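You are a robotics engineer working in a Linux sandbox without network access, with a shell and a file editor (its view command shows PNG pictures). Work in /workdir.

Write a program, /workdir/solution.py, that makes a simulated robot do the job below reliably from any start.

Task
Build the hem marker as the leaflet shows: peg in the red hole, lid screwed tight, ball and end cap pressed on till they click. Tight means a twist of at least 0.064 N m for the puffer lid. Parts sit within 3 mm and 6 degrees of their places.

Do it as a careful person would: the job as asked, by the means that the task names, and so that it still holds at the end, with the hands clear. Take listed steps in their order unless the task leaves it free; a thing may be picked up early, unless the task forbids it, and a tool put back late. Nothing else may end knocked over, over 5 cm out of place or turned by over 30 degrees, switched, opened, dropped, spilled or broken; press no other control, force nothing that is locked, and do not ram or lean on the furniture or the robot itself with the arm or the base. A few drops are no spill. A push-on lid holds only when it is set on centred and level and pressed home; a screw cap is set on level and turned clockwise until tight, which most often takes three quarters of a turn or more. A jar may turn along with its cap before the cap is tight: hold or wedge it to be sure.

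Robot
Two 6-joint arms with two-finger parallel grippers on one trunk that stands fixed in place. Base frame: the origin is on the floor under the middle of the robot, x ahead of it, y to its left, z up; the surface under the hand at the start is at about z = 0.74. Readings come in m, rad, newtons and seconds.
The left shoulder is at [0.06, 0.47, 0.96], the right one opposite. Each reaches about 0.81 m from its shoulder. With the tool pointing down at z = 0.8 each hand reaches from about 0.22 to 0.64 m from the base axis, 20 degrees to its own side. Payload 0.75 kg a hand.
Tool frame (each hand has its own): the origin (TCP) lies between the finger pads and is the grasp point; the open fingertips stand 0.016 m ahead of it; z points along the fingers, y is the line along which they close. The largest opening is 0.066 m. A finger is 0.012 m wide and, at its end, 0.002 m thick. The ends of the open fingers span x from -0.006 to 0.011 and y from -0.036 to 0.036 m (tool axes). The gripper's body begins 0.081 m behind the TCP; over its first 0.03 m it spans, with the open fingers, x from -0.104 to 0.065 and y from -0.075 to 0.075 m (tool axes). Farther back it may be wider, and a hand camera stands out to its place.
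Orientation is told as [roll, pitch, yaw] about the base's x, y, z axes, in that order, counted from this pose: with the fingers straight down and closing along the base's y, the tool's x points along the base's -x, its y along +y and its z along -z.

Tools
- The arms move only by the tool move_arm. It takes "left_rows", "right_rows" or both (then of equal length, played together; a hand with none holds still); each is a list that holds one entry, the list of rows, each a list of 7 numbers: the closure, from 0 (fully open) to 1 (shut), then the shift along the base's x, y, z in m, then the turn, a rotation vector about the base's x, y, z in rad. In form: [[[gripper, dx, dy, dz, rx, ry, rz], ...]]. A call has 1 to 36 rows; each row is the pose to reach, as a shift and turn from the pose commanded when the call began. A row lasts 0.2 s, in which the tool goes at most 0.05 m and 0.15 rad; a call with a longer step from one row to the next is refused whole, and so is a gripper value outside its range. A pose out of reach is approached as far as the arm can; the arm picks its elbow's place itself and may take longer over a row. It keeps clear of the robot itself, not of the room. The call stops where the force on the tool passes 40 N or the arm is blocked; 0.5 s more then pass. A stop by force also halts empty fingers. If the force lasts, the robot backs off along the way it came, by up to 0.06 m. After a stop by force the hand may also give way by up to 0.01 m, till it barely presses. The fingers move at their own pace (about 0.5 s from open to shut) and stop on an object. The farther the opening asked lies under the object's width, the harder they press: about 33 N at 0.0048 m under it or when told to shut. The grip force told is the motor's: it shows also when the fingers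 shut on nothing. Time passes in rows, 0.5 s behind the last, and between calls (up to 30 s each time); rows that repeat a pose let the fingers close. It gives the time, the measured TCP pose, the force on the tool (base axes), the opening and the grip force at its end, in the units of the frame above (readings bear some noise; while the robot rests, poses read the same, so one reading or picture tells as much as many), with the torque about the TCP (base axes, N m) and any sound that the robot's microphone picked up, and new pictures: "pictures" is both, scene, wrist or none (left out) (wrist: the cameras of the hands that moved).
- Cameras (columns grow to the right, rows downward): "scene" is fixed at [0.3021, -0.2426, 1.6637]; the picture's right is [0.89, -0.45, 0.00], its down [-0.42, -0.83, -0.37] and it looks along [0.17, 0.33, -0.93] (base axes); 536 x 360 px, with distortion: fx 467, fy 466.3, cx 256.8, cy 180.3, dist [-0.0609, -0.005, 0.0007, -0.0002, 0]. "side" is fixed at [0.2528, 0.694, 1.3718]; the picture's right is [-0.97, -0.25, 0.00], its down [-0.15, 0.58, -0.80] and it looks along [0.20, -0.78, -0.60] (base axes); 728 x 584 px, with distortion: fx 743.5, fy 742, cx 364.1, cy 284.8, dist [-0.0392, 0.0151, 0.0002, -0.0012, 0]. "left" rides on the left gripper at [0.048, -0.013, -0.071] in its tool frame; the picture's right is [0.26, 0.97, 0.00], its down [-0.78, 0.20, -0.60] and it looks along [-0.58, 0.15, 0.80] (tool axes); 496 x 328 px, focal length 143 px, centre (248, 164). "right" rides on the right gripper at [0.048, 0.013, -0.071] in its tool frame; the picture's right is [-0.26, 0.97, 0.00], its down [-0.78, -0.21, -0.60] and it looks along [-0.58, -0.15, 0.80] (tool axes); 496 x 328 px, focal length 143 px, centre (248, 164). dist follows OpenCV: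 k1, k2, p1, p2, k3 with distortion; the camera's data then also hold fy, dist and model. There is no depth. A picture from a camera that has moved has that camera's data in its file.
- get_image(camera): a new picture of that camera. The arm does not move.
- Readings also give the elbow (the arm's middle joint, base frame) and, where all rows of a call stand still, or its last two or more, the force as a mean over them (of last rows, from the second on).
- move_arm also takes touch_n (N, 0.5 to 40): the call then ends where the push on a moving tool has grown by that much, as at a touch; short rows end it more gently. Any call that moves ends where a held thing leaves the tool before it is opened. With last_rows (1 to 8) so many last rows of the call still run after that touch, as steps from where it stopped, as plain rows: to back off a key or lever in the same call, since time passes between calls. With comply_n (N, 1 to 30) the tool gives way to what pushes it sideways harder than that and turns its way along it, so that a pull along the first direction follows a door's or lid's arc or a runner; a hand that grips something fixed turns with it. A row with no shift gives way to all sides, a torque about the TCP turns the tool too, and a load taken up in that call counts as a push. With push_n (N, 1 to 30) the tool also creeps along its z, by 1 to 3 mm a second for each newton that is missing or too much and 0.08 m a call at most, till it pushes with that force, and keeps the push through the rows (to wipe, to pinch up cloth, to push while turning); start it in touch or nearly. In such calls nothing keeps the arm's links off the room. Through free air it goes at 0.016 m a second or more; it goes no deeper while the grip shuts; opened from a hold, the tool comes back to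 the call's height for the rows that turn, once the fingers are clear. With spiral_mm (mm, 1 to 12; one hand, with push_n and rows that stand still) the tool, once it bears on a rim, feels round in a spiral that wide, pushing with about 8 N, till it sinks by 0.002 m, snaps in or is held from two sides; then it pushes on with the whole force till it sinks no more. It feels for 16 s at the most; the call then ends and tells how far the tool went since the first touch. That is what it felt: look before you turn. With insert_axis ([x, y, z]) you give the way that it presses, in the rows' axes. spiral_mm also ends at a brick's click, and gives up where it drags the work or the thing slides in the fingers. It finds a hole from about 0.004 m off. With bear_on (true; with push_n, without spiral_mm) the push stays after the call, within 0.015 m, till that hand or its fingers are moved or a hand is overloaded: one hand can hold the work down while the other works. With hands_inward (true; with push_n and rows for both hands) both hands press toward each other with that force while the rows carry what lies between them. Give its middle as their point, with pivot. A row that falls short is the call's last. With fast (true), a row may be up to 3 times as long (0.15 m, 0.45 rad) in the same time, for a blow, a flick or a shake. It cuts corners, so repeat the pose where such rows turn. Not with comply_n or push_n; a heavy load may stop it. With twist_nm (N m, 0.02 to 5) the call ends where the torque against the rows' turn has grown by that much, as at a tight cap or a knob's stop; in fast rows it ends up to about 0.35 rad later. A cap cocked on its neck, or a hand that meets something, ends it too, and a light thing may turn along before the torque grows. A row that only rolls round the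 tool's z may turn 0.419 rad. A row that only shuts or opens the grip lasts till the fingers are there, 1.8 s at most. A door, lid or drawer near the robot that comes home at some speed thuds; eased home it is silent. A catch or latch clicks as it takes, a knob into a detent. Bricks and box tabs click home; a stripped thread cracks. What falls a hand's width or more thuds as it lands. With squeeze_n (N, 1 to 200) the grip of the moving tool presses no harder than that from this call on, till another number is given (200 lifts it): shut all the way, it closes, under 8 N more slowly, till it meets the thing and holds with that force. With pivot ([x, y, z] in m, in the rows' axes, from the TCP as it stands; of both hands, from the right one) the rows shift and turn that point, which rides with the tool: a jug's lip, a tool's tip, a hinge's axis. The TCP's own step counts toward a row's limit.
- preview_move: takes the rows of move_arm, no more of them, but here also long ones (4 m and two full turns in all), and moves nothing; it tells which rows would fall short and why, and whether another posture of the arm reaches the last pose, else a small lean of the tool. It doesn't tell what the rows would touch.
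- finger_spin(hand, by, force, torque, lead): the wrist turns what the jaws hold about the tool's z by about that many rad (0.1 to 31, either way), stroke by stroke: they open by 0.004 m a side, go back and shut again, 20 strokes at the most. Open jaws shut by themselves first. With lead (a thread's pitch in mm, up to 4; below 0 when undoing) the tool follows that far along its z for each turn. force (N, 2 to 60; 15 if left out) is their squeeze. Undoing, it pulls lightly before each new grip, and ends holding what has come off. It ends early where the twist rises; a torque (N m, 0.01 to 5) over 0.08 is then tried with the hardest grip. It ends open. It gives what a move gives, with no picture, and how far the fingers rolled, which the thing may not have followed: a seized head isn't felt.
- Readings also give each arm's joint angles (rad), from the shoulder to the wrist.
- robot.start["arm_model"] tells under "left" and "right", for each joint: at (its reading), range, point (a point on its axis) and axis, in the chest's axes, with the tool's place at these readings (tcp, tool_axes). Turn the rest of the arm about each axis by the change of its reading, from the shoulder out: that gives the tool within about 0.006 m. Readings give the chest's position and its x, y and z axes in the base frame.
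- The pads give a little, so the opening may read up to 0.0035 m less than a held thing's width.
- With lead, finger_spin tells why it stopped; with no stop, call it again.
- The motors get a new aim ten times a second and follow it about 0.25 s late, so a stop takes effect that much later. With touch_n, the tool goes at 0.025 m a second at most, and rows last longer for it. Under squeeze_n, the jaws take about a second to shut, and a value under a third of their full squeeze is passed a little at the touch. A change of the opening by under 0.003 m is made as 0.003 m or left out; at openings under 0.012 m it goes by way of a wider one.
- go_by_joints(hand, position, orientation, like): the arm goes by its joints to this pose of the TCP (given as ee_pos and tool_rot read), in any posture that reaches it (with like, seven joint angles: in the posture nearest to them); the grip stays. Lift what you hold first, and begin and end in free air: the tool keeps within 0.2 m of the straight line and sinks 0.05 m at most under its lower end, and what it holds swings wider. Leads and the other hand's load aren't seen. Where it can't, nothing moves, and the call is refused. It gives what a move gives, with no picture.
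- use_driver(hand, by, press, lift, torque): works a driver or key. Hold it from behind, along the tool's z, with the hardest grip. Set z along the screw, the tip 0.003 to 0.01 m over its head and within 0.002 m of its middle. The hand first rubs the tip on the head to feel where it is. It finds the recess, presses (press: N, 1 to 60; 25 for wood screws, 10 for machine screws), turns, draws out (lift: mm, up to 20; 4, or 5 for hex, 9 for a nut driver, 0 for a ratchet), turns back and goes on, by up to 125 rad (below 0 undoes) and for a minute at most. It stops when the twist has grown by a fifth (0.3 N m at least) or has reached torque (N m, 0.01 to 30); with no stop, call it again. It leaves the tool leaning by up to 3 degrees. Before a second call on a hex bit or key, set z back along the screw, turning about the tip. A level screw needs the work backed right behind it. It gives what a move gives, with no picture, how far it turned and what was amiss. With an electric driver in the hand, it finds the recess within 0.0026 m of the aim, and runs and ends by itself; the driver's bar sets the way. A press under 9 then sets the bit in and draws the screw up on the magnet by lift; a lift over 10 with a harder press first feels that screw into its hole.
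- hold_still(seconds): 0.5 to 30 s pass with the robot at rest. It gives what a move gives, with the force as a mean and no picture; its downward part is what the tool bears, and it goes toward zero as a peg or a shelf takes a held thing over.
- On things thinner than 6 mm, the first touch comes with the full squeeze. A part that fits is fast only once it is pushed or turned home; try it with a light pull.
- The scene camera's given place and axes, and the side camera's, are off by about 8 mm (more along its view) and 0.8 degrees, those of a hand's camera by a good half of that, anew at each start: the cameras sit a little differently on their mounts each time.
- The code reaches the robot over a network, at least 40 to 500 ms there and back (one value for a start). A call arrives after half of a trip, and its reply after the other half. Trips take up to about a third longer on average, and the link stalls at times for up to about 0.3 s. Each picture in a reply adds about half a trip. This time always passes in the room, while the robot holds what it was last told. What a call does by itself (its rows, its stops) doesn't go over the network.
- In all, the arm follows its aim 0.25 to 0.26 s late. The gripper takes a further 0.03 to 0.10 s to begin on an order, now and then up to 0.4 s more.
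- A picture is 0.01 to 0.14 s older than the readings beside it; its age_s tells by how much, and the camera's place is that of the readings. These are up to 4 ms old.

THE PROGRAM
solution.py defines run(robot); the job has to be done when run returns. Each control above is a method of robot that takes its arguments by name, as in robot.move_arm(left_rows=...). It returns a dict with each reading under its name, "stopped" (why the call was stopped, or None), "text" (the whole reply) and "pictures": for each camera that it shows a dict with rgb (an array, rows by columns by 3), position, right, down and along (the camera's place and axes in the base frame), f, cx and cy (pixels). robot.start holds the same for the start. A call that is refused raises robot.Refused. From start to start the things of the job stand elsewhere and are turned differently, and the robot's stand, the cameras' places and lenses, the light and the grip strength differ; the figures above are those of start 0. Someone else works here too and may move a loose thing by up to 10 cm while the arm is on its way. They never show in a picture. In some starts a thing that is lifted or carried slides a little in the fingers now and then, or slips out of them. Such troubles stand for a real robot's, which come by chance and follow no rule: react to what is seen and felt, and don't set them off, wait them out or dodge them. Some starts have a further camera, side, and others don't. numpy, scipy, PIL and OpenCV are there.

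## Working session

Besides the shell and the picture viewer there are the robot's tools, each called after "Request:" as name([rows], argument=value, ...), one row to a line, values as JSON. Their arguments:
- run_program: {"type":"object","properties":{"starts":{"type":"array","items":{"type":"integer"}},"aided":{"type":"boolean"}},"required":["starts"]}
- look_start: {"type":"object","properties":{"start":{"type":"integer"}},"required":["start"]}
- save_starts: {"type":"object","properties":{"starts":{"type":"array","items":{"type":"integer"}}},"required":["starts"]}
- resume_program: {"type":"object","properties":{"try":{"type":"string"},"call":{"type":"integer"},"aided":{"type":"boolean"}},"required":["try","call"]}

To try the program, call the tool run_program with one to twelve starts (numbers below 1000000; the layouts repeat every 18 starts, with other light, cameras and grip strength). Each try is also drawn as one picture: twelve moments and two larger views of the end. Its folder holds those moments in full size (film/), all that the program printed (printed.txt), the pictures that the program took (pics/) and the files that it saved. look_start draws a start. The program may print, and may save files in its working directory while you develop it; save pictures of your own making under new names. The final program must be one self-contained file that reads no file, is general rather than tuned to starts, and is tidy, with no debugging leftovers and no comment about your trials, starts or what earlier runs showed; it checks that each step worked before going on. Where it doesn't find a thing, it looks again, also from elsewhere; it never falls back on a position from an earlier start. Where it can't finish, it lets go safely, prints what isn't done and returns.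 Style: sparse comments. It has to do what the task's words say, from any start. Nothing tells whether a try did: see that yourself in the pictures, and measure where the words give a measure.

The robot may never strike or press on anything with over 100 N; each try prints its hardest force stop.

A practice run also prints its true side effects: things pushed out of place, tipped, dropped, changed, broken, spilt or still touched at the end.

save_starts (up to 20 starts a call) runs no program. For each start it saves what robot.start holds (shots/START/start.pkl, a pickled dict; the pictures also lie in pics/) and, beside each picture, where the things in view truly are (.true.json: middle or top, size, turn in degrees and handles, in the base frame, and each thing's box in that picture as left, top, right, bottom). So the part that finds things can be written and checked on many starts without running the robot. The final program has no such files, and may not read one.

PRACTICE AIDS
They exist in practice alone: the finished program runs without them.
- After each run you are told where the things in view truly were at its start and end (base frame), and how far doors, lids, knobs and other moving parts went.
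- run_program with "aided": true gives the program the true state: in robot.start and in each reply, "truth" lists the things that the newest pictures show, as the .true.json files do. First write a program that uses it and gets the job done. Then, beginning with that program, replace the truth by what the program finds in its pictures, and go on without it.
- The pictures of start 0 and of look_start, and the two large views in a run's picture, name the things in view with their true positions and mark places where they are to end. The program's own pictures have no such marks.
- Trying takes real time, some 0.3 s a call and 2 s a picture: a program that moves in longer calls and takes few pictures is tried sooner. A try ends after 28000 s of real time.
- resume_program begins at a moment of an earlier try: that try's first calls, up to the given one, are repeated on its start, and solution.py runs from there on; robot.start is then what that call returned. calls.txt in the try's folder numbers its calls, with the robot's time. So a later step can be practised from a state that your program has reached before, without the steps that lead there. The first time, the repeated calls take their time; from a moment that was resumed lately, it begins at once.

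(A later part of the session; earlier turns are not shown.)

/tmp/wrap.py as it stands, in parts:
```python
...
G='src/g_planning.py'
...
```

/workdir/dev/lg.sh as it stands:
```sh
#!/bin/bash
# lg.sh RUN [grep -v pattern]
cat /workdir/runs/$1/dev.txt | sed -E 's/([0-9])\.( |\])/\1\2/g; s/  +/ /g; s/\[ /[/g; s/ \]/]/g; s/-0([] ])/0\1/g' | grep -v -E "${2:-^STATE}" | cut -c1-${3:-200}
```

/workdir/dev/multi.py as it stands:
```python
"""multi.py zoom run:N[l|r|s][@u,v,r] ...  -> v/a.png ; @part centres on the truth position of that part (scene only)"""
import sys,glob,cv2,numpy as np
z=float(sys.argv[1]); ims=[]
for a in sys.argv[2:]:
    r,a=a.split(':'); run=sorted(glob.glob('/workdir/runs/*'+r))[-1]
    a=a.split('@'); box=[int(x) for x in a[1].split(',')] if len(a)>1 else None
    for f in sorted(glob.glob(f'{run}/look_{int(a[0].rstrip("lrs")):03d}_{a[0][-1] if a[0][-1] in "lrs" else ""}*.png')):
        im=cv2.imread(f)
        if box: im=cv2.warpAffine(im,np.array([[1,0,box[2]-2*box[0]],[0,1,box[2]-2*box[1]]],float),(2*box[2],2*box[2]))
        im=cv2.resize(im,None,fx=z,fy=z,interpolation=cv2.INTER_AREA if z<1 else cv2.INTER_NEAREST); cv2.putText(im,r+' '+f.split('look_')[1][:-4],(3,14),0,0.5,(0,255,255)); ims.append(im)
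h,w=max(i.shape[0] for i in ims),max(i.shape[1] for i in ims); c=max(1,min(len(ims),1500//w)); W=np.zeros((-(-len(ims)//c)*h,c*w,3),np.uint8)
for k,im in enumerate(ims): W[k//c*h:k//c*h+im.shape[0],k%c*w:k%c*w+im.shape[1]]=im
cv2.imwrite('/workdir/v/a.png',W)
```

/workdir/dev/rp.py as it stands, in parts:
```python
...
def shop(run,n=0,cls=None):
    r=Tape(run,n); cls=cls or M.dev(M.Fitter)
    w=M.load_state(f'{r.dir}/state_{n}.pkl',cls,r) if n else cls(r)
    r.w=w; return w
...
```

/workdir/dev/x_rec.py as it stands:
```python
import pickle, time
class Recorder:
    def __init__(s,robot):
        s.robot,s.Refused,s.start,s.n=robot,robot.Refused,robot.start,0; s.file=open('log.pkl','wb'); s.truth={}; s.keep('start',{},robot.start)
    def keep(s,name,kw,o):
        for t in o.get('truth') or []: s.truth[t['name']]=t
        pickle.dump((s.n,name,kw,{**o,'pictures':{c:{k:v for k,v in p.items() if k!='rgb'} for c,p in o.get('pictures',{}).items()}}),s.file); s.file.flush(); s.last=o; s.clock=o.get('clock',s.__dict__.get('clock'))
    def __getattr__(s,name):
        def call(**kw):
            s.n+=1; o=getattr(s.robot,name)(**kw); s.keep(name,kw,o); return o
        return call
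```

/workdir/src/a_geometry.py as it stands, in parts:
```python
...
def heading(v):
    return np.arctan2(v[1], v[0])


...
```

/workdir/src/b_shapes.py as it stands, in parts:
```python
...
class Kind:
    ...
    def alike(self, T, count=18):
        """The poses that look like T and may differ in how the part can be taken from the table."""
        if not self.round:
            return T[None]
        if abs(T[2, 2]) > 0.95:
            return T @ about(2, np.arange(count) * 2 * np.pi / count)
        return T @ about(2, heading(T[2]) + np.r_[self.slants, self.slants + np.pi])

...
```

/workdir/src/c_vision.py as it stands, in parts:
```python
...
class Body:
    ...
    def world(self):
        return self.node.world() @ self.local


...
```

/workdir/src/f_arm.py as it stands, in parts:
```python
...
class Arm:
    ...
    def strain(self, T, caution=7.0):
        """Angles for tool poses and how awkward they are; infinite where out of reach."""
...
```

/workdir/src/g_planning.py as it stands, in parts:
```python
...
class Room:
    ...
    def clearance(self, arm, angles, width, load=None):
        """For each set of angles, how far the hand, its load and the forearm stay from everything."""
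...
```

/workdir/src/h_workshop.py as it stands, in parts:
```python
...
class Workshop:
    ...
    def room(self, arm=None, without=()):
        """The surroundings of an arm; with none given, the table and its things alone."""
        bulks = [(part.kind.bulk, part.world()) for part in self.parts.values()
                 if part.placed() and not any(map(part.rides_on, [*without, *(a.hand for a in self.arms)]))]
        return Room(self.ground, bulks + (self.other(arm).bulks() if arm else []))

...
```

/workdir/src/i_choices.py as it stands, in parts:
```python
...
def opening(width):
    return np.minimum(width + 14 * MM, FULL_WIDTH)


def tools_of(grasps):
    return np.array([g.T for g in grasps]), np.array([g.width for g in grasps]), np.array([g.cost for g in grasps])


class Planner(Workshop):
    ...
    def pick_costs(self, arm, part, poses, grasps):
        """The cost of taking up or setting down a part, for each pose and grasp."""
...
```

Request:
run_program(starts=[77,81,72,75,84,85,86,87,88,89,90,95], aided=true)

```text
start 77: the program ran to its end; ended at 1606 s after 589 calls; force stops 0; side effects: none; picture: runs/028_start77/film.png
truly, at the start (base frame, m): marker foot middle [0.498, -0.063, 0.76], turned -87.0 degrees; marker rule middle [0.332, 0.004, 0.76], turned -179.0 degrees; height peg middle [0.359, 0.172, 0.761], turned -3.0 degrees; marker slider middle [0.408, 0.091, 0.761], turned -60.0 degrees; chalk puffer middle [0.435, -0.258, 0.762], turned 34.0 degrees; chalk cartridge middle [0.399, -0.009, 0.762], turned 13.0 degrees; puffer lid middle [0.51, -0.266, 0.754], turned 30.0 degrees; puffer ball middle [0.513, -0.185, 0.759], turned -165.0 degrees; end cap middle [0.523, 0.066, 0.748], turned -134.0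 degrees; rule rest middle [0.332, 0.008, 0.747], turned -89.0 degrees; largest tulle tier middle [0.48, -0.51, 0.796], turned 90.0 degrees; neck ruff middle [0.295, -0.495, 0.745], turned 90.0 degrees; model bodice middle [0.284, -0.595, 0.78], turned -90.0 degrees; hem marker leaflet middle [0.686, -0.079, 0.873], turned -90.0 degrees
truly, at the end (base frame, m): marker foot middle [0.499, -0.063, 0.76], turned -87.0 degrees; marker rule middle [0.499, -0.044, 0.845], turned -87.0 degrees; height peg middle [0.495, -0.043, 0.82], turned -102.0 degrees; marker slider middle [0.501, -0.075, 0.843], turned -87.0 degrees; chalk puffer middle [0.503, -0.113, 0.846], turned -87.0 degrees; chalk cartridge middle [0.502, -0.103, 0.854], turned 4.0 degrees; puffer lid middle [0.503, -0.103, 0.875], turned -43.0 degrees; puffer ball middle [0.504, -0.104, 0.906], turned 92.0 degrees; end cap middle [0.5, -0.045, 0.944], turned -128.0 degrees; model bodice middle [0.284, -0.595, 0.78], turned -90.0 degrees; neck ruff middle [0.295, -0.495, 0.745], turned 90.0 degrees; largest tulle tier middle [0.48, -0.51, 0.796], turned 90.0 degrees; neck finial middle [0.355, -0.655, 0.753], turned 90.0 degrees; satin sash middle [0.28, -0.68, 0.754], turned 90.0 degrees; large tulle tier middle [0.49, -0.695, 0.786], turned 90.0 degrees
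truly, parts that move: door lever turns from 0 (shut) to 40 (open) degrees: -0 at the start, -0 to -0 on the way, -0 at the end; door turns from 0 (shut) to 100 (open) degrees: 0 at the start, 0 to 0 on the way, 0 at the end
the cap slipped out of the fingers
the hem marker is built

start 81: the program ran to its end; ended at 331 s after 107 calls; force stops 0; side effects: none; picture: runs/028_start81/film.png
truly, at the start (base frame, m): marker foot middle [0.524, 0.016, 0.76], turned 117.0 degrees; marker rule middle [0.419, -0.041, 0.76], turned -178.0 degrees; height peg middle [0.475, 0.156, 0.761], turned -104.0 degrees; marker slider middle [0.414, 0.226, 0.761], turned 2.0 degrees; chalk puffer middle [0.542, -0.161, 0.762], turned -72.0 degrees; chalk cartridge middle [0.396, -0.181, 0.762], turned -20.0 degrees; puffer lid middle [0.365, 0.076, 0.754], turned -106.0 degrees; puffer ball middle [0.436, -0.262, 0.759], turned -51.0 degrees; end cap middle [0.582, 0.208, 0.748], turned -112.0 degrees; rule rest middle [0.419, -0.037, 0.747], turned -88.0 degrees; hem marker leaflet middle [0.728, -0.025, 0.873], turned -88.0 degrees
truly, at the end (base frame, m): marker foot middle [0.508, 0.016, 0.76], turned 133.0 degrees; marker rule middle [0.419, -0.041, 0.76], turned -178.0 degrees; height peg middle [0.475, 0.156, 0.761], turned -104.0 degrees; marker slider middle [0.414, 0.226, 0.761], turned 2.0 degrees; chalk puffer middle [0.542, -0.161, 0.762], turned -72.0 degrees; chalk cartridge middle [0.396, -0.181, 0.762], turned -20.0 degrees; puffer lid middle [0.365, 0.076, 0.754], turned -106.0 degrees; puffer ball middle [0.436, -0.262, 0.759], turned -51.0 degrees; end cap middle [0.582, 0.208, 0.748], turned -112.0 degrees; rule rest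 middle [0.419, -0.037, 0.747], turned -88.0 degrees; hem marker leaflet middle [0.728, -0.025, 0.873], turned -88.0 degrees; neck ruff middle [0.345, -0.445, 0.745], turned 90.0 degrees; largest tulle tier middle [0.53, -0.46, 0.796], turned 90.0 degrees
no straight way for the left arm
no straight way for the left arm
the foot is not where it was
no way to take the rule
no way to take the rule
no way to take the rule
no way to take the rule
too many troubles: no way to take the rule

start 72: the program ran to its end; ended at 1764 s after 672 calls; force stops 0; side effects: none; picture: runs/028_start72/film.png
truly, at the start (base frame, m): marker foot middle [0.58, 0.006, 0.76], turned 53.0 degrees; marker rule middle [0.462, 0.04, 0.76], turned 177.0 degrees; height peg middle [0.415, 0.132, 0.761], turned -68.0 degrees; marker slider middle [0.492, 0.254, 0.761], turned 103.0 degrees; chalk puffer middle [0.538, -0.156, 0.762], turned 81.0 degrees; chalk cartridge middle [0.595, -0.197, 0.762], turned -84.0 degrees; puffer lid middle [0.455, -0.163, 0.754], turned -57.0 degrees; puffer ball middle [0.624, -0.123, 0.759], turned 22.0 degrees; end cap middle [0.641, 0.141, 0.748], turned 65.0 degrees; rule rest middle [0.463, 0.044, 0.747], turned -93.0 degrees; neck ruff middle [0.395, -0.395, 0.745], turned 90.0 degrees; model bodice middle [0.384, -0.495, 0.78], turned -90.0 degrees
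truly, at the end (base frame, m): marker foot middle [0.562, 0.053, 0.76], turned -178.0 degrees; marker rule middle [0.581, 0.053, 0.845], turned -178.0 degrees; height peg middle [0.581, 0.057, 0.82], turned -1.0 degrees; marker slider middle [0.55, 0.052, 0.843], turned -178.0 degrees; chalk puffer middle [0.512, 0.05, 0.846], turned -179.0 degrees; chalk cartridge middle [0.521, 0.049, 0.854], turned 3.0 degrees; puffer lid middle [0.522, 0.05, 0.875], turned 21.0 degrees; puffer ball middle [0.521, 0.049, 0.906], turned 70.0 degrees; end cap middle [0.58, 0.051, 0.944], turned 91.0 degrees; model bodice middle [0.384, -0.495, 0.78], turned -90.0 degrees; satin sash middle [0.38, -0.58, 0.754], turned 90.0 degrees; neck ruff middle [0.395, -0.395, 0.745], turned 90.0 degrees; neck finial middle [0.455, -0.555, 0.753], turned 90.0 degrees; largest tulle tier middle [0.58, -0.41, 0.796], turned 90.0 degrees; large tulle tier middle [0.59, -0.595, 0.786], turned 90.0 degrees; model form foot middle [0.45, -0.755, 0.756], turned -90.0 degrees
truly, parts that move: door lever turns from 0 (shut) to 40 (open) degrees: -0 at the start, -0 to -0 on the way, -0 at the end
the puffer is not where it was
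the hem marker is built

start 75: the program ran to its end; ended at 1599 s after 641 calls; force stops 0; side effects: none; picture: runs/028_start75/film.png
truly, at the start (base frame, m): marker foot middle [0.522, -0.013, 0.76], turned -94.0 degrees; marker rule middle [0.366, 0.027, 0.76], turned 179.0 degrees; height peg middle [0.432, 0.007, 0.761], turned 70.0 degrees; marker slider middle [0.473, 0.228, 0.761], turned 164.0 degrees; chalk puffer middle [0.488, 0.098, 0.762], turned -81.0 degrees; chalk cartridge middle [0.424, 0.075, 0.762], turned -26.0 degrees; puffer lid middle [0.462, -0.223, 0.754], turned -161.0 degrees; puffer ball middle [0.53, -0.14, 0.759], turned -110.0 degrees; end cap middle [0.314, 0.053, 0.748], turned 70.0 degrees; rule rest middle [0.366, 0.031, 0.747], turned -91.0 degrees; hem marker leaflet middle [0.682, 0.035, 0.873], turned -90.0 degrees; neck ruff middle [0.295, -0.395, 0.745], turned 90.0 degrees; largest tulle tier middle [0.48, -0.41, 0.796], turned 90.0 degrees; model bodice middle [0.284, -0.495, 0.78], turned -90.0 degrees
truly, at the end (base frame, m): marker foot middle [0.517, 0.016, 0.76], turned -96.0 degrees; marker rule middle [0.52, 0.035, 0.845], turned -96.0 degrees; height peg middle [0.516, 0.036, 0.82], turned 70.0 degrees; marker slider middle [0.517, 0.004, 0.843], turned -96.0 degrees; chalk puffer middle [0.514, -0.034, 0.846], turned -96.0 degrees; chalk cartridge middle [0.514, -0.024, 0.854], turned 49.0 degrees; puffer lid middle [0.515, -0.024, 0.875], turned -79.0 degrees; puffer ball middle [0.516, -0.025, 0.906], turned 125.0 degrees; end cap middle [0.521, 0.033, 0.944], turned 126.0 degrees; model bodice middle [0.284, -0.495, 0.78], turned -90.0 degrees; satin sash middle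 [0.28, -0.58, 0.754], turned 90.0 degrees; neck finial middle [0.355, -0.555, 0.753], turned 90.0 degrees; neck ruff middle [0.295, -0.395, 0.745], turned 90.0 degrees; largest tulle tier middle [0.48, -0.41, 0.796], turned 90.0 degrees; large tulle tier middle [0.49, -0.595, 0.786], turned 90.0 degrees; model form foot middle [0.35, -0.755, 0.756], turned -90.0 degrees
truly, parts that move: door lever turns from 0 (shut) to 40 (open) degrees: -0 at the start, -0 to -0 on the way, -0 at the end
the foot is not where it was
the hem marker is built

start 84: the program ran to its end; ended at 1668 s after 658 calls; force stops 0; side effects: none; picture: runs/028_start84/film.png
truly, at the start (base frame, m): marker foot middle [0.541, 0.113, 0.76], turned 11.0 degrees; marker rule middle [0.429, 0.125, 0.76], turned -179.0 degrees; height peg middle [0.354, 0.151, 0.761], turned 2.0 degrees; marker slider middle [0.539, 0.219, 0.761], turned -20.0 degrees; chalk puffer middle [0.542, -0.056, 0.762], turned 125.0 degrees; chalk cartridge middle [0.418, -0.163, 0.762], turned -39.0 degrees; puffer lid middle [0.438, -0.075, 0.754], turned 66.0 degrees; puffer ball middle [0.587, -0.149, 0.759], turned -94.0 degrees; end cap middle [0.597, 0.286, 0.748], turned 66.0 degrees; rule rest middle [0.429, 0.129, 0.747], turned -89.0 degrees; hem marker leaflet middle [0.737, 0.111, 0.873], turned -91.0 degrees; neck ruff middle [0.345, -0.345, 0.745], turned 90.0 degrees
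truly, at the end (base frame, m): marker foot middle [0.456, 0.285, 0.76], turned -133.0 degrees; marker rule middle [0.469, 0.298, 0.845], turned -133.0 degrees; height peg middle [0.467, 0.301, 0.82], turned 46.0 degrees; marker slider middle [0.448, 0.275, 0.843], turned -133.0 degrees; chalk puffer middle [0.423, 0.248, 0.846], turned -133.0 degrees; chalk cartridge middle [0.43, 0.255, 0.854], turned 46.0 degrees; puffer lid middle [0.43, 0.254, 0.875], turned 142.0 degrees; puffer ball middle [0.43, 0.253, 0.906], turned 178.0 degrees; end cap middle [0.469, 0.296, 0.944], turned 154.0 degrees; model bodice middle [0.334, -0.445, 0.78], turned -90.0 degrees; satin sash middle [0.33, -0.53, 0.754], turned 90.0 degrees; neck finial middle [0.405, -0.505, 0.753], turned 90.0 degrees; neck ruff middle [0.345, -0.345, 0.745], turned 90.0 degrees; large tulle tier middle [0.54, -0.545, 0.786], turned 90.0 degrees; model form foot middle [0.4, -0.705, 0.756], turned -90.0 degrees; largest tulle tier middle [0.53, -0.36, 0.796], turned 90.0 degrees
truly, parts that move: door lever turns from 0 (shut) to 40 (open) degrees: -0 at the start, -0 to -0 on the way, -0 at the end
no way to take the puffer
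the hem marker is built

start 85: the program ran to its end; ended at 1495 s after 578 calls; force stops 0; side effects: none; picture: runs/028_start85/film.png
truly, at the start (base frame, m): marker foot middle [0.466, -0.092, 0.76], turned -85.0 degrees; marker rule middle [0.335, -0.069, 0.76], turned 173.0 degrees; height peg middle [0.355, 0.159, 0.761], turned -46.0 degrees; marker slider middle [0.462, 0.184, 0.761], turned 11.0 degrees; chalk puffer middle [0.371, -0.216, 0.762], turned -51.0 degrees; chalk cartridge middle [0.511, -0.244, 0.762], turned 162.0 degrees; puffer lid middle [0.454, -0.213, 0.754], turned -93.0 degrees; puffer ball middle [0.376, -0.305, 0.759], turned 130.0 degrees; end cap middle [0.393, 0.017, 0.748], turned 40.0 degrees; rule rest middle [0.336, -0.065, 0.747], turned -97.0 degrees; largest tulle tier middle [0.48, -0.46, 0.796], turned 90.0 degrees; neck ruff middle [0.295, -0.445, 0.745], turned 90.0 degrees; hem marker leaflet middle [0.648, 0.052, 0.873], turned -90.0 degrees; model bodice middle [0.284, -0.545, 0.78], turned -90.0 degrees
truly, at the end (base frame, m): marker foot middle [0.466, -0.092, 0.76], turned -85.0 degrees; marker rule middle [0.466, -0.074, 0.845], turned -85.0 degrees; height peg middle [0.462, -0.073, 0.82], turned -71.0 degrees; marker slider middle [0.468, -0.105, 0.843], turned -85.0 degrees; chalk puffer middle [0.472, -0.142, 0.846], turned -85.0 degrees; chalk cartridge middle [0.472, -0.132, 0.854], turned 162.0 degrees; puffer lid middle [0.472, -0.133, 0.875], turned -121.0 degrees; puffer ball middle [0.473, -0.134, 0.906], turned 152.0 degrees; end cap middle [0.467, -0.075, 0.944], turned 96.0 degrees; model bodice middle [0.284, -0.545, 0.78], turned -90.0 degrees; neck ruff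 middle [0.295, -0.445, 0.745], turned 90.0 degrees; neck finial middle [0.355, -0.605, 0.753], turned 90.0 degrees; satin sash middle [0.28, -0.63, 0.754], turned 90.0 degrees; largest tulle tier middle [0.48, -0.46, 0.796], turned 90.0 degrees; large tulle tier middle [0.49, -0.645, 0.786], turned 90.0 degrees; model form foot middle [0.35, -0.805, 0.756], turned -90.0 degrees
truly, parts that move: door lever turns from 0 (shut) to 40 (open) degrees: -0 at the start, -0 to -0 on the way, -0 at the end
no free way for the left arm
the hem marker is built

start 86: the program ran to its end; ended at 1507 s after 613 calls; force stops 0; side effects: none; picture: runs/028_start86/film.png
truly, at the start (base frame, m): marker foot middle [0.456, -0.064, 0.76], turned 92.0 degrees; marker rule middle [0.35, -0.091, 0.76], turned -172.0 degrees; height peg middle [0.368, -0.23, 0.761], turned -39.0 degrees; marker slider middle [0.397, 0.077, 0.761], turned -85.0 degrees; chalk puffer middle [0.508, -0.275, 0.762], turned 52.0 degrees; chalk cartridge middle [0.433, -0.315, 0.762], turned 39.0 degrees; puffer lid middle [0.507, -0.194, 0.754], turned 81.0 degrees; puffer ball middle [0.623, -0.335, 0.759], turned -30.0 degrees; end cap middle [0.49, 0.102, 0.748], turned -13.0 degrees; largest tulle tier middle [0.48, -0.51, 0.796], turned 90.0 degrees; rule rest middle [0.35, -0.087, 0.747], turned -82.0 degrees; neck ruff middle [0.295, -0.495, 0.745], turned 90.0 degrees; model bodice middle [0.284, -0.595, 0.78], turned -90.0 degrees; neck finial middle [0.355, -0.655, 0.753], turned 90.0 degrees; large tulle tier middle [0.49, -0.695, 0.786], turned 90.0 degrees; hem marker leaflet middle [0.682, -0.065, 0.873], turned -90.0 degrees
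truly, at the end (base frame, m): marker foot middle [0.452, -0.09, 0.76], turned -89.0 degrees; marker rule middle [0.453, -0.071, 0.845], turned -89.0 degrees; height peg middle [0.448, -0.071, 0.82], turned -87.0 degrees; marker slider middle [0.453, -0.103, 0.843], turned -89.0 degrees; chalk puffer middle [0.454, -0.14, 0.846], turned -89.0 degrees; chalk cartridge middle [0.454, -0.13, 0.854], turned -149.0 degrees; puffer lid middle [0.455, -0.13, 0.875], turned 96.0 degrees; puffer ball middle [0.455, -0.131, 0.906], turned -179.0 degrees; end cap middle [0.454, -0.073, 0.944], turned -74.0 degrees; model bodice middle [0.284, -0.595, 0.78], turned -90.0 degrees; neck ruff middle [0.295, -0.495, 0.745], turned 90.0 degrees; largest tulle tier middle [0.48, -0.51, 0.796], turned 90.0 degrees; neck finial middle [0.355, -0.655, 0.753], turned 90.0 degrees; satin sash middle [0.28, -0.68, 0.754], turned 90.0 degrees; large tulle tier middle [0.49, -0.695, 0.786], turned 90.0 degrees
truly, parts that move: door lever turns from 0 (shut) to 40 (open) degrees: -0 at the start, -0 to -0 on the way, -0 at the end; door turns from 0 (shut) to 100 (open) degrees: 0 at the start, 0 to 0 on the way, 0 at the end
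the hem marker is built

start 87: the program ran to its end; ended at 1466 s after 607 calls; force stops 0; side effects: none; picture: runs/028_start87/film.png
truly, at the start (base frame, m): marker foot middle [0.57, 0.054, 0.76], turned -85.0 degrees; marker rule middle [0.432, 0.055, 0.76], turned 167.0 degrees; height peg middle [0.593, -0.079, 0.761], turned 37.0 degrees; marker slider middle [0.543, 0.19, 0.761], turned 177.0 degrees; chalk puffer middle [0.431, 0.294, 0.762], turned -73.0 degrees; chalk cartridge middle [0.364, -0.11, 0.762], turned -77.0 degrees; puffer lid middle [0.404, 0.212, 0.754], turned 164.0 degrees; puffer ball middle [0.46, -0.093, 0.759], turned 150.0 degrees; end cap middle [0.592, 0.301, 0.748], turned -2.0 degrees; rule rest middle [0.433, 0.059, 0.747], turned -103.0 degrees; neck ruff middle [0.345, -0.345, 0.745], turned 90.0 degrees; largest tulle tier middle [0.53, -0.36, 0.796], turned 90.0 degrees; model bodice middle [0.334, -0.445, 0.78], turned -90.0 degrees; hem marker leaflet middle [0.732, 0.085, 0.873], turned -90.0 degrees
truly, at the end (base frame, m): marker foot middle [0.508, 0.019, 0.76], turned -109.0 degrees; marker rule middle [0.515, 0.037, 0.845], turned -109.0 degrees; height peg middle [0.511, 0.039, 0.82], turned -112.0 degrees; marker slider middle [0.505, 0.007, 0.843], turned -109.0 degrees; chalk puffer middle [0.494, -0.028, 0.846], turned -109.0 degrees; chalk cartridge middle [0.496, -0.019, 0.854], turned 9.0 degrees; puffer lid middle [0.497, -0.019, 0.875], turned 109.0 degrees; puffer ball middle [0.498, -0.02, 0.906], turned 142.0 degrees; end cap middle [0.516, 0.035, 0.944], turned -17.0 degrees; model bodice middle [0.334, -0.445, 0.78], turned -90.0 degrees; satin sash middle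 [0.33, -0.53, 0.754], turned 90.0 degrees; neck finial middle [0.405, -0.505, 0.753], turned 90.0 degrees; neck ruff middle [0.345, -0.345, 0.745], turned 90.0 degrees; large tulle tier middle [0.54, -0.545, 0.786], turned 90.0 degrees; model form foot middle [0.4, -0.705, 0.756], turned -90.0 degrees; largest tulle tier middle [0.53, -0.36, 0.796], turned 90.0 degrees
the hem marker is built

start 88: the program ran to its end; ended at 1466 s after 610 calls; force stops 0; side effects: none; picture: runs/028_start88/film.png
truly, at the start (base frame, m): marker foot middle [0.545, -0.114, 0.76], turned -66.0 degrees; marker rule middle [0.407, -0.077, 0.76], turned 178.0 degrees; height peg middle [0.423, 0.102, 0.761], turned 47.0 degrees; marker slider middle [0.527, 0.102, 0.761], turned 133.0 degrees; chalk puffer middle [0.453, -0.306, 0.762], turned -80.0 degrees; chalk cartridge middle [0.452, -0.085, 0.762], turned 90.0 degrees; puffer lid middle [0.571, -0.258, 0.754], turned -18.0 degrees; puffer ball middle [0.645, -0.313, 0.759], turned 156.0 degrees; end cap middle [0.457, -0.001, 0.748], turned -162.0 degrees; largest tulle tier middle [0.53, -0.51, 0.796], turned 90.0 degrees; neck ruff middle [0.345, -0.495, 0.745], turned 90.0 degrees; rule rest middle [0.407, -0.073, 0.747], turned -92.0 degrees; model bodice middle [0.334, -0.595, 0.78], turned -90.0 degrees; neck finial middle [0.405, -0.655, 0.753], turned 90.0 degrees
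truly, at the end (base frame, m): marker foot middle [0.519, -0.153, 0.76], turned -99.0 degrees; marker rule middle [0.523, -0.135, 0.845], turned -99.0 degrees; height peg middle [0.519, -0.133, 0.82], turned -84.0 degrees; marker slider middle [0.518, -0.166, 0.843], turned -99.0 degrees; chalk puffer middle [0.513, -0.203, 0.846], turned -99.0 degrees; chalk cartridge middle [0.515, -0.194, 0.854], turned 75.0 degrees; puffer lid middle [0.515, -0.194, 0.875], turned -79.0 degrees; puffer ball middle [0.516, -0.195, 0.906], turned 113.0 degrees; end cap middle [0.524, -0.136, 0.944], turned -131.0 degrees; model bodice middle [0.334, -0.595, 0.78], turned -90.0 degrees; neck ruff middle [0.345, -0.495, 0.745], turned 90.0 degrees; satin sash middle [0.33, -0.68, 0.754], turned 90.0 degrees; largest tulle tier middle [0.53, -0.51, 0.796], turned 90.0 degrees; neck finial middle [0.405, -0.655, 0.753], turned 90.0 degrees; large tulle tier middle [0.54, -0.695, 0.786], turned 90.0 degrees
truly, parts that move: door turns from 0 (shut) to 100 (open) degrees: 0 at the start, 0 to 0 on the way, 0 at the end
the hem marker is built

start 89: the program ran to its end; ended at 1310 s after 559 calls; force stops 0; side effects: none; picture: runs/028_start89/film.png
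truly, at the start (base frame, m): marker foot middle [0.523, 0.07, 0.76], turned -94.0 degrees; marker rule middle [0.404, 0.173, 0.76], turned 153.0 degrees; height peg middle [0.37, 0.322, 0.761], turned -95.0 degrees; marker slider middle [0.56, 0.304, 0.761], turned 61.0 degrees; chalk puffer middle [0.573, -0.135, 0.762], turned 95.0 degrees; chalk cartridge middle [0.535, -0.076, 0.762], turned -72.0 degrees; puffer lid middle [0.474, -0.068, 0.754], turned -58.0 degrees; puffer ball middle [0.397, -0.035, 0.759], turned 140.0 degrees; end cap middle [0.57, 0.206, 0.748], turned 53.0 degrees; rule rest middle [0.406, 0.177, 0.747], turned -117.0 degrees; hem marker leaflet middle [0.719, 0.113, 0.873], turned -87.0 degrees; neck ruff middle [0.345, -0.345, 0.745], turned 90.0 degrees
truly, at the end (base frame, m): marker foot middle [0.458, 0.06, 0.76], turned -173.0 degrees; marker rule middle [0.477, 0.062, 0.845], turned -173.0 degrees; height peg middle [0.477, 0.066, 0.82], turned 5.0 degrees; marker slider middle [0.446, 0.058, 0.843], turned -173.0 degrees; chalk puffer middle [0.409, 0.053, 0.846], turned -173.0 degrees; chalk cartridge middle [0.418, 0.054, 0.854], turned -39.0 degrees; puffer lid middle [0.418, 0.053, 0.875], turned -120.0 degrees; puffer ball middle [0.418, 0.052, 0.906], turned 154.0 degrees; end cap middle [0.476, 0.06, 0.944], turned 105.0 degrees; model bodice middle [0.334, -0.445, 0.78], turned -90.0 degrees; satin sash middle [0.33, -0.53, 0.754], turned 90.0 degrees; neck finial middle [0.405, -0.505, 0.753], turned 90.0 degrees; neck ruff middle [0.345, -0.345, 0.745], turned 90.0 degrees; large tulle tier middle [0.54, -0.545, 0.786], turned 90.0 degrees; model form foot middle [0.4, -0.705, 0.756], turned -90.0 degrees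; largest tulle tier middle [0.53, -0.36, 0.796], turned 90.0 degrees
truly, parts that move: door lever turns from 0 (shut) to 40 (open) degrees: -0 at the start, -0 to -0 on the way, -0 at the end
the hem marker is built

start 90: the program ran to its end; ended at 828 s after 295 calls; force stops 0; side effects: none; picture: runs/028_start90/film.png
truly, at the start (base frame, m): marker foot middle [0.58, 0.006, 0.76], turned 53.0 degrees; marker rule middle [0.462, 0.04, 0.76], turned 177.0 degrees; height peg middle [0.415, 0.132, 0.761], turned -68.0 degrees; marker slider middle [0.492, 0.254, 0.761], turned 103.0 degrees; chalk puffer middle [0.538, -0.156, 0.762], turned 81.0 degrees; chalk cartridge middle [0.595, -0.197, 0.762], turned -84.0 degrees; puffer lid middle [0.455, -0.163, 0.754], turned -57.0 degrees; puffer ball middle [0.624, -0.123, 0.759], turned 22.0 degrees; end cap middle [0.641, 0.141, 0.748], turned 65.0 degrees; rule rest middle [0.463, 0.044, 0.747], turned -93.0 degrees; neck ruff middle [0.395, -0.395, 0.745], turned 90.0 degrees; hem marker leaflet middle [0.782, -0.012, 0.873], turned -88.0 degrees; largest tulle tier middle [0.58, -0.41, 0.796], turned 90.0 degrees
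truly, at the end (base frame, m): marker foot middle [0.561, 0.071, 0.76], turned 179.0 degrees; marker rule middle [0.581, 0.071, 0.845], turned 179.0 degrees; height peg middle [0.67, 0.195, 0.748], turned -5.0 degrees; marker slider middle [0.492, 0.254, 0.761], turned 103.0 degrees; chalk puffer middle [0.538, -0.156, 0.762], turned 81.0 degrees; chalk cartridge middle [0.595, -0.197, 0.762], turned -84.0 degrees; puffer lid middle [0.455, -0.163, 0.754], turned -57.0 degrees; puffer ball middle [0.624, -0.123, 0.759], turned 22.0 degrees; end cap middle [0.641, 0.141, 0.748], turned 65.0 degrees; rule rest middle [0.463, 0.044, 0.747], turned -93.0 degrees; hem marker leaflet middle [0.782, -0.012, 0.873], turned -88.0 degrees; model bodice middle [0.384, -0.495, 0.78], turned -90.0 degrees; satin sash middle [0.38, -0.58, 0.754], turned 90.0 degrees; neck ruff middle [0.395, -0.395, 0.745], turned 90.0 degrees; neck finial middle [0.455, -0.555, 0.753], turned 90.0 degrees; largest tulle tier middle [0.58, -0.41, 0.796], turned 90.0 degrees
truly, parts that move: door lever turns from 0 (shut) to 40 (open) degrees: -0 at the start, -0 to -0 on the way, -0 at the end
no way to take the rule
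the peg slipped out of the fingers
no way to take the peg
no way to take the peg
no way to take the peg
no way to take the peg
no way to take the peg
no way to take the peg
too many troubles: no way to take the peg

start 95: the program ran to its end; ended at 1419 s after 545 calls; force stops 0; side effects: none; picture: runs/028_start95/film.png
truly, at the start (base frame, m): marker foot middle [0.498, -0.063, 0.76], turned -87.0 degrees; marker rule middle [0.332, 0.004, 0.76], turned -179.0 degrees; height peg middle [0.359, 0.172, 0.761], turned -3.0 degrees; marker slider middle [0.408, 0.091, 0.761], turned -60.0 degrees; chalk puffer middle [0.435, -0.257, 0.762], turned 35.0 degrees; chalk cartridge middle [0.399, -0.009, 0.762], turned 13.0 degrees; puffer lid middle [0.51, -0.265, 0.754], turned 30.0 degrees; puffer ball middle [0.513, -0.185, 0.759], turned -165.0 degrees; end cap middle [0.523, 0.067, 0.748], turned -134.0 degrees; rule rest middle [0.332, 0.008, 0.747], turned -89.0 degrees; largest tulle tier middle [0.48, -0.51, 0.796], turned 90.0 degrees; neck ruff middle [0.295, -0.495, 0.745], turned 90.0 degrees; hem marker leaflet middle [0.686, -0.079, 0.873], turned -90.0 degrees
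truly, at the end (base frame, m): marker foot middle [0.499, -0.063, 0.76], turned -87.0 degrees; marker rule middle [0.499, -0.044, 0.845], turned -87.0 degrees; height peg middle [0.495, -0.043, 0.82], turned 95.0 degrees; marker slider middle [0.501, -0.075, 0.843], turned -87.0 degrees; chalk puffer middle [0.503, -0.112, 0.846], turned -87.0 degrees; chalk cartridge middle [0.504, -0.103, 0.854], turned 97.0 degrees; puffer lid middle [0.503, -0.103, 0.875], turned -15.0 degrees; puffer ball middle [0.504, -0.104, 0.906], turned 81.0 degrees; end cap middle [0.5, -0.045, 0.944], turned -119.0 degrees; model bodice middle [0.284, -0.595, 0.78], turned -90.0 degrees; neck ruff middle [0.295, -0.495, 0.745], turned 90.0 degrees; largest tulle tier middle [0.48, -0.51, 0.796], turned 90.0 degrees; neck finial middle [0.355, -0.655, 0.753], turned 90.0 degrees; satin sash middle [0.28, -0.68, 0.754], turned 90.0 degrees; large tulle tier middle [0.49, -0.695, 0.786], turned 90.0 degrees
truly, parts that move: door lever turns from 0 (shut) to 40 (open) degrees: -0 at the start, -0 to -0 on the way, -0 at the end
no free way for the right arm
the hem marker is built
```

```bash
cd /workdir; dev/lg.sh 028_start81 'XXX' 170 | head -70; echo ======; dev/lg.sh 028_start90 'look|lean|^STATE' 170 | tail -48
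```

```text
1 anchor [-28.7 315.1 -17.1] None
2 anchor [-63.9 -414.9 21.4] None
11 look l foo 0.96/104 rul 0.77/97 peg 0.90/33 sli 0.86/182 car 0.99/39 lid 0.99/55
13 look l foo 0.95/190 rul 0.97/86 peg 0.93/41 sli 0.96/303 puf 0.80/46 car 0.93/17 lid 0.99/16 bal 0.65/24 cap 0.89/25
22 look r foo 0.92/79 rul 0.95/55 puf 0.83/90 car 0.73/22 lid 0.94/68 bal 0.93/41
24 look r foo 0.93/178 rul 0.98/121 peg 0.88/21 sli 0.96/83 puf 0.88/123 car 1.00/32 lid 1.00/21 bal 1.00/65
26 look s foo 0.96/296 rul 0.97/174 peg 0.97/28 sli 0.87/149 puf 0.91/100 lid 0.97/39 bal 0.94/40 cap 0.90/16
STATE 26 rule
27 look s foo 0.96/296 rul 0.97/168 peg 0.95/28 sli 0.90/149 puf 0.93/100 lid 0.95/39 bal 0.94/40 cap 0.90/16
27 DRAG left 524,14,116 -> 550,-31,131
30 look l foo 0.94/444 rul 0.97/261 car 0.96/27 bal 0.79/51
32 look l foo 0.95/439 rul 0.93/139 car 1.00/28 bal 0.85/40
36 lean l F [-8 8 5] foo [553 -26 760] y132 t0
37 lean l F [-12 12 6] foo [553 -26 760] y132 t0
41 look l foo 0.95/432 puf 0.86/91 bal 0.89/82
 got 552,-28,131
41 DRAG left 552,-28,131 -> 520,43,-170
43 look l foo 0.94/450 puf 0.91/81 bal 0.87/84
45 look l foo 0.91/443 puf 0.90/62 bal 0.84/65
51 look l foo 0.95/440 puf 0.84/92 bal 0.87/83
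51 TROUBLE no straight way for the left arm rul [419 -41 760] y-178 t90
STATE 51 rule
52 anchor [-0.4 0.6 -0.2] None
54 look s foo 0.92/310 rul 0.98/168 peg 0.94/28 sli 0.91/149 puf 0.92/100 lid 0.97/39 bal 0.97/40 cap 0.90/16
54 DRAG left 552,-28,131 -> 516,25,-173
56 look l foo 0.93/446 puf 0.96/73 bal 0.89/85
58 look l foo 0.90/444 puf 0.88/59 bal 0.85/64
64 look l foo 0.92/437 puf 0.85/89 bal 0.89/89
64 TROUBLE no straight way for the left arm rul [419 -41 760] y-178 t90
STATE 64 rule
65 anchor [-0.3 0.4 -0.3] None
67 look s foo 0.93/310 rul 0.97/168 peg 0.93/28 sli 0.91/149 puf 0.92/100 lid 0.97/39 bal 0.95/40 cap 0.90/16
67 DRAG left 552,-27,131 -> 519,20,-176
69 look l puf 0.88/76 bal 0.89/84 MISSING foot
69 TROUBLE the foot is not where it was rul [419 -41 760] y-178 t90
STATE 69 rule
70 anchor [-0.1 -0.3 -0.1] None
72 look s foo 0.89/311 rul 0.97/168 peg 0.94/28 sli 0.88/149 puf 0.92/100 lid 0.97/39 bal 0.97/40 cap 0.90/16
STATE 72 rule
73 look s foo 0.90/311 rul 0.97/168 peg 0.95/28 sli 0.87/149 puf 0.92/100 lid 0.96/39 bal 0.95/40 cap 0.90/16
76 look l foo 0.88/166 rul 0.94/321 car 0.84/77 lid 0.96/26 bal 0.90/55
76 CLOSEUP rule m0.94/321 [0 0 -0.1 0 0 0] rul [419 -41 760] y-178 t90
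76 TROUBLE no way to take the rule rul [419 -41 760] y-178 t90
STATE 76 rule
77 anchor [0.5 -1.3 0.2] None
80 look s foo 0.90/311 rul 0.97/168 peg 0.97/28 sli 0.85/149 puf 0.93/100 lid 0.96/39 bal 0.92/40 cap 0.94/16
STATE 80 rule
81 look s foo 0.90/311 rul 0.97/168 peg 0.95/28 sli 0.87/149 puf 0.93/100 lid 0.97/39 bal 0.95/40 cap 0.90/16
84 look l foo 0.91/104 rul 0.92/301 car 0.81/35 lid 0.92/61 bal 0.86/60
84 CLOSEUP rule m0.92/301 [0 0 0 0 0 0] rul [419 -41 760] y-178 t90
84 TROUBLE no way to take the rule rul [419 -41 760] y-178 t90
STATE 84 rule
85 anchor [0 0.2 -0.2] None
88 look s foo 0.90/311 rul 0.97/168 peg 0.96/28 sli 0.89/149 puf 0.93/100 lid 0.97/39 bal 0.93/40 cap 0.90/16
STATE 88 rule
89 look s foo 0.90/311 rul 0.97/168 peg 0.90/28 sli 0.89/149 puf 0.93/100 lid 0.96/39 bal 0.97/40 cap 0.90/16
92 look l foo 0.92/187 rul 0.96/312 car 0.83/53 lid 0.95/26 bal 0.86/66
92 CLOSEUP rule m0.96/312 [0 0 0 0 0 0] rul [419 -41 760] y-178 t90
92 TROUBLE no way to take the rule rul [419 -41 760] y-178 t90
STATE 92 rule
93 anchor [0.1 -0.5 0.1] None
96 look s foo 0.91/311 rul 0.97/168 peg 0.96/28 sli 0.88/149 puf 0.92/100 lid 0.96/39 bal 0.97/40 cap 0.90/16
STATE 96 rule
97 look s foo 0.92/311 rul 0.97/168 peg 0.95/28 sli 0.88/149 puf 0.92/100 lid 0.97/39 bal 0.95/40 cap 0.90/16
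98 anchor [0 0 0] None
100 look r foo 0.95/358 rul 0.97/311 peg 0.98/30 sli 0.96/267 puf 0.90/28 lid 0.93/20
100 CLOSEUP rule m0.97/311 [-0.1 0 -0.2 0 0.1 0] rul [419 -41 760] y-178 t90
100 TROUBLE no way to take the rule rul [419 -41 760] y-178 t90
STATE 100 rule
101 anchor [0.4 0.6 0.5] None
======
168 CLOSEUP rule m0.98/304 [0 0 0.1 0 0 0] rul [532 165 746] y-77 t90
168 PICK rule left z [-0.1 0 -1] at [430.4 146.1 745.8] t 405 cpu 58
178 held [-1.4 0 1.3 -0.1 -0.2 0.1] width 19.1
178 PUT rule [652.2 187.5 759.8] up [0 -1 0]
189 CLOSEUP rule m0.97/295 [-0.3 0 -0.2 0 0.1 0] rul [557 173 746] y100 t90
189 PICK rule left z [0.3 0.1 -1] at [650.9 194.4 745.8] t 464 cpu 62
198 held [-0.2 0.1 -0.1 0.2 -0.3 -0.1] width 19.4
198 FIT rule left tool z [0 -1 -0.3]
201 rule seen side [1.2 -1.2] past -17.1 out 50.9 slant [0.5 -0.1 -0.2]
205 rule seen side [0.6 -0.6] past -15.6 out 49.4 slant [0.3 -0.1 -0.5]
208 rule seen side [0.9 -0.5] past -2.6 out 36.4 slant [0.2 0.3 -0.2]
209 rule feed(33.3 r1.6 f1.0) F[-5 3 2] side [0.9 -1.8] past 6.7 out 27.1 slant [0.8 -0.3 -0.2]
211 rule seen side [-0.1 0.3] past 6.5 out 27.3 slant [-0.2 -0.8 -0.2]
212 rule feed(2.3 r0.6 f1.0) F[-8 2 3] side [0.3 -0.3] past 33.7 out 0.1 slant [0.2 0 -0.2]
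214 rule seen side [0 0.3] past 33.8 out 0.0 slant [-0.3 -0.1 -0.1]
219 rule FREE q0.94 rul [581 71 845] y179 t0 | foo [561 71 760] y179 t0 side [0 0] past 33.8 out -0.0 slant [0 0 0]
223 PICK peg left z [-0.1 -0.7 -0.7] at [410.7 135.1 740.1] t 543 cpu 70
231 held [0 0.1 0.2 -0.1 -2.4 -0.2] width 14.8
231 PUT peg [441.9 212 747.7] up [1 0 0]
240 PICK peg left z [0 0.1 -1] at [441.9 211.6 747.9] t 592 cpu 74
248 held [0.2 -0.1 -0.5 -0.1 -1.6 -0.5] width 14.8
248 FIT peg left tool z [1 -0.1 -0.3]
250 REPLY the held thing left the tool ['heard: thud']
250 TROUBLE the peg slipped out of the fingers peg [669 197 747] y-9 t97
251 anchor [-0.1 -0.1 -0.3] None
256 CLOSEUP peg m0.84/91 [-0.1 0.1 0.6 1.7 0.3 0] peg [670 195 748] y-5 t90
256 TROUBLE no way to take the peg peg [670 195 748] y-5 t90
257 anchor [0.9 -1.1 0.5] None
262 CLOSEUP peg m0.81/88 [0 -0.1 0.6 0.5 0.3 0] peg [670 195 748] y-5 t90
262 TROUBLE no way to take the peg peg [670 195 748] y-5 t90
263 anchor [-0.3 -1 -0.8] None
268 CLOSEUP peg m0.69/86 [0 0 0.1 -0.2 0.1 0] peg [670 195 748] y-5 t90
268 TROUBLE no way to take the peg peg [670 195 748] y-5 t90
269 anchor [0.2 -0.8 -0.3] None
275 CLOSEUP peg m0.62/91 [0 0.4 -0.1 3.3 0.1 0] peg [670 195 748] y-5 t90
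275 TROUBLE no way to take the peg peg [670 195 748] y-5 t90
276 anchor [0.7 -1.3 0.3] None
282 IMPROVED peg 0.69->0.81 [0 -0.2 0.2 -1.8 0.1 0]
282 CLOSEUP peg m0.81/95 [-0.1 -0.4 0.2 -2.3 0.4 0] peg [670 195 748] y-5 t90
282 TROUBLE no way to take the peg peg [670 195 748] y-5 t90
283 anchor [0.2 -0.8 -0.5] None
288 CLOSEUP peg m0.72/95 [0 -0.1 0.1 -0.1 0 0] peg [670 195 748] y-5 t90
288 TROUBLE no way to take the peg peg [670 195 748] y-5 t90
289 anchor [0.2 -1 0.2] None
295 IMPROVED peg 0.57->0.72 [0 0.6 0.2 2.7 0 0]
295 CLOSEUP peg m0.72/90 [0 0.5 0.3 3 0.2 0] peg [670 195 748] y-5 t90
295 TROUBLE no way to take the peg peg [670 195 748] y-5 t90
END calls 295 cpu 181 ['peg', 'slider', 'puffer', 'cartridge', 'lid', 'ball', 'cap']
```

```bash
cd /workdir && for r in 85 95 77 72 75 84; do echo == $r; dev/lg.sh 028_start$r 'XXX' 170 | grep -B2 -A3 -E "TROUBLE" | cut -c1-150; grep CLOSEUP runs/028_start$r/dev.txt; done
```

```text
== 85
278 look r foo 0.99/301 rul 0.93/76 sli 0.85/66 puf 0.92/176 lid 0.91/85 cap 0.95/18
278 lid seen side [0.9 -0.7] past -20.3 out 28.9 slant [0.1 0.6 0]
278 TROUBLE no free way for the left arm lid [470 -133 902] y-91 t2
STATE 278 lid
278 FIT lid right tool z [0.2 0.4 -0.9]
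280 look r foo 0.96/346 peg 0.80/35 sli 0.93/155 puf 0.87/195 lid 0.92/86 cap 1.00/24
== 95
476 ball FREE q0.80 bal [504 -104 906] y81 t2 | lid [503 -103 875] y-15 t2 side [0 0] past 7.8 out 0.0 slant [-0.1 0.1 0]
STATE 476 ball
479 TROUBLE no free way for the right arm bal [504 -104 906] y81 t2
STATE 479 ball
480 anchor [-0.2 -0.2 -0.3] None
484 look r foo 0.93/418 rul 0.78/23 peg 0.87/61 sli 0.96/436 puf 0.83/20 cap 0.97/31
== 77
531 look l foo 0.96/411 rul 0.87/23 cap 1.00/43
534 REPLY the held thing left the tool []
534 TROUBLE the cap slipped out of the fingers cap [522 58 748] y-137 t0
STATE 534 cap
535 anchor [0 0.6 0.1] None
537 look s foo 0.89/198 rul 0.96/26 peg 1.00/16 sli 0.64/84 puf 0.97/23 bal 0.94/30
539 CLOSEUP cap m0.80/48 [-0.2 -1.2 -0.  -1.1 -0.8 -0.1] cap [522  58 748] y-137 t0
== 72
242 PICK puffer right z [0.1 0.4 -0.9] at [535.4 -172.4 740.1] t 630 cpu 60
244 look r foo 0.92/179 rul 0.85/122 sli 0.91/117 puf 0.83/110 car 1.00/57 lid 0.91/123 bal 0.85/17
244 TROUBLE the puffer is not where it was puf [569 -71 762] y81 t0
STATE 244 puffer
245 anchor [0.7 0.6 0.2] None
247 look s foo 0.95/215 rul 0.91/41 sli 0.71/129 puf 0.59/78 car 0.88/15 lid 0.97/34 bal 0.87/36
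249 CLOSEUP puffer m0.69/243 [-2.1 -0.3  0.1 -0.   0.  -2.1] puf [569 -71 762] y81 t0
269 CLOSEUP puffer m0.89/300 [-0.8 -0.2  0.  -0.1  0.  -0.1] puf [439 -81 762] y96 t0
== 75
40 rule seen side [0.2 1.2] past -18.8 out 52.6 slant [-0.3 -0.3 0.6]
43 look r l foo 0.80/457 rul 0.91/372 puf 0.72/535 bal 0.79/74
43 TROUBLE the foot is not where it was rul [523 9 897] y-93 t0
STATE 43 rule
43 PUT rule [350.8 -181.9 759.8] up [0 -1 0]
44 anchor [-0.6 -0.5 -0.7] None
58 CLOSEUP rule m0.76/319 [-0.3  0.   0.   0.  -0.   0. ] rul [334 -79 746] y8 t90
== 84
STATE 244 puffer
247 look s foo 0.93/182 rul 0.95/34 peg 0.80/15 sli 0.82/98 puf 0.89/69 lid 1.00/27 bal 0.97/27
247 TROUBLE no way to take the puffer puf [542 -56 762] y125 t0
STATE 247 puffer
248 look s foo 0.91/182 rul 0.92/35 peg 0.83/15 sli 0.82/98 puf 0.91/69 lid 1.00/27 bal 0.97/27
248 DRAG left 511,129,-94 -> 542,207,-78
305 CLOSEUP puffer m0.89/281 [ 0.  -0.1  0.  -0.  -0.   0. ] puf [542 -56 762] y125 t0
```

```bash
cd /workdir/dev && dev=1; ./lg.sh 028_start90 'look|lean|^STATE|seen|feed' 150 | head -40; grep STATE ../runs/028_start90/dev.txt | tail -4; cat > t1.py <<'EOF'
import sys; sys.path.insert(0,'/workdir/dev')
from rp import *
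w=shop('028_start90',256); p=w.parts['peg']; print(p.world()[:3,3],p.world()[:3,2],w.parts['leaflet'].world()[:3,3],heading(w.parts['leaflet'].world()[:,0]))
poses=p.kind.alike(p.world())
for a in w.arms:
    c=w.pick_costs(a,p,poses,p.kind.grasps); print(a.side,np.isfinite(c).sum(),c.min())
    local,width,extra=tools_of(p.kind.grasps); G=(poses[:,None]@local).reshape(-1,4,4); G=G[G[:,2,2]<-0.2]
    q,s=a.strain(G); cl=w.room(without=[p]).clearance(a,q,opening(0.0156))
    for g,qq,ss,cc in list(zip(G,q,s,cl))[::4]:
        if np.isfinite(ss): print('  ',g[:3,2].round(2),g[:3,0].round(1),'%.1f'%ss,'%.1f'%(cc*1e3))
EOF
python3 t1.py
```

```text
1 anchor [-103.8 330.3 85.7] None
2 anchor [-51.8 -369.3 25.8] None
27 DRAG right 576,6,52 -> 549,40,74
 got 542,48,75
41 DRAG left 542,48,75 -> 552,89,84
 got 558,101,86
56 DRAG left 558,101,86 -> 593,22,133
 got 598,29,133
71 DRAG left 598,29,133 -> 570,50,152
 got 573,54,152
85 DRAG left 573,54,152 -> 570,50,152
 got 573,53,152
98 DRAG left 573,53,152 -> 570,50,152
 got 573,54,152
111 DRAG left 573,54,152 -> 570,50,152
 got 573,54,152
126 TROUBLE no way to take the rule rul [462 40 760] y177 t90
127 DRAG left 573,54,152 -> 556,77,-179
128 anchor [-0.7 1.2 -0.5] None
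 got 557,75,178
142 anchor [0 0 0] None
145 CLOSEUP rule m0.98/307 [0 0 -0.1 0 0 0] rul [462 40 760] y177 t90
145 PICK rule left z [0 -0.5 -0.9] at [462.8 143.2 759.6] t 332 cpu 50
155 held [0.1 0 -0.4 0.2 -0.1 -0.3] width 19.4
155 PUT rule [432.1 140.4 759.8] up [0 -1 0]
168 CLOSEUP rule m0.98/304 [0 0 0.1 0 0 0] rul [532 165 746] y-77 t90
168 PICK rule left z [-0.1 0 -1] at [430.4 146.1 745.8] t 405 cpu 58
178 held [-1.4 0 1.3 -0.1 -0.2 0.1] width 19.1
178 PUT rule [652.2 187.5 759.8] up [0 -1 0]
189 CLOSEUP rule m0.97/295 [-0.3 0 -0.2 0 0.1 0] rul [557 173 746] y100 t90
189 PICK rule left z [0.3 0.1 -1] at [650.9 194.4 745.8] t 464 cpu 62
198 held [-0.2 0.1 -0.1 0.2 -0.3 -0.1] width 19.4
198 FIT rule left tool z [0 -1 -0.3]
219 rule FREE q0.94 rul [581 71 845] y179 t0 | foo [561 71 760] y179 t0 side [0 0] past 33.8 out -0.0 slant [0 0 0]
223 PICK peg left z [-0.1 -0.7 -0.7] at [410.7 135.1 740.1] t 543 cpu 70
231 held [0 0.1 0.2 -0.1 -2.4 -0.2] width 14.8
231 PUT peg [441.9 212 747.7] up [1 0 0]
240 PICK peg left z [0 0.1 -1] at [441.9 211.6 747.9] t 592 cpu 74
248 held [0.2 -0.1 -0.5 -0.1 -1.6 -0.5] width 14.8
248 FIT peg left tool z [1 -0.1 -0.3]
STATE 282 peg
STATE 285 peg
STATE 288 peg
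STATE 291 peg
[0.7 0.2 0.7] [ 0.1  1.  -0. ] [ 0.7 -0.   0.7] 0.02893398550124696
left 0 inf
right 0 inf
```

```bash
cd /workdir && python3 dev/multi.py 0.75 028_start90:253s 028_start90:256l 028_start81:72s 028_start81:69l; ls runs/028_start90/look_25*
```

```text
runs/028_start90/look_254_scene.png
runs/028_start90/look_256_left.png
runs/028_start90/look_259_scene.png
```

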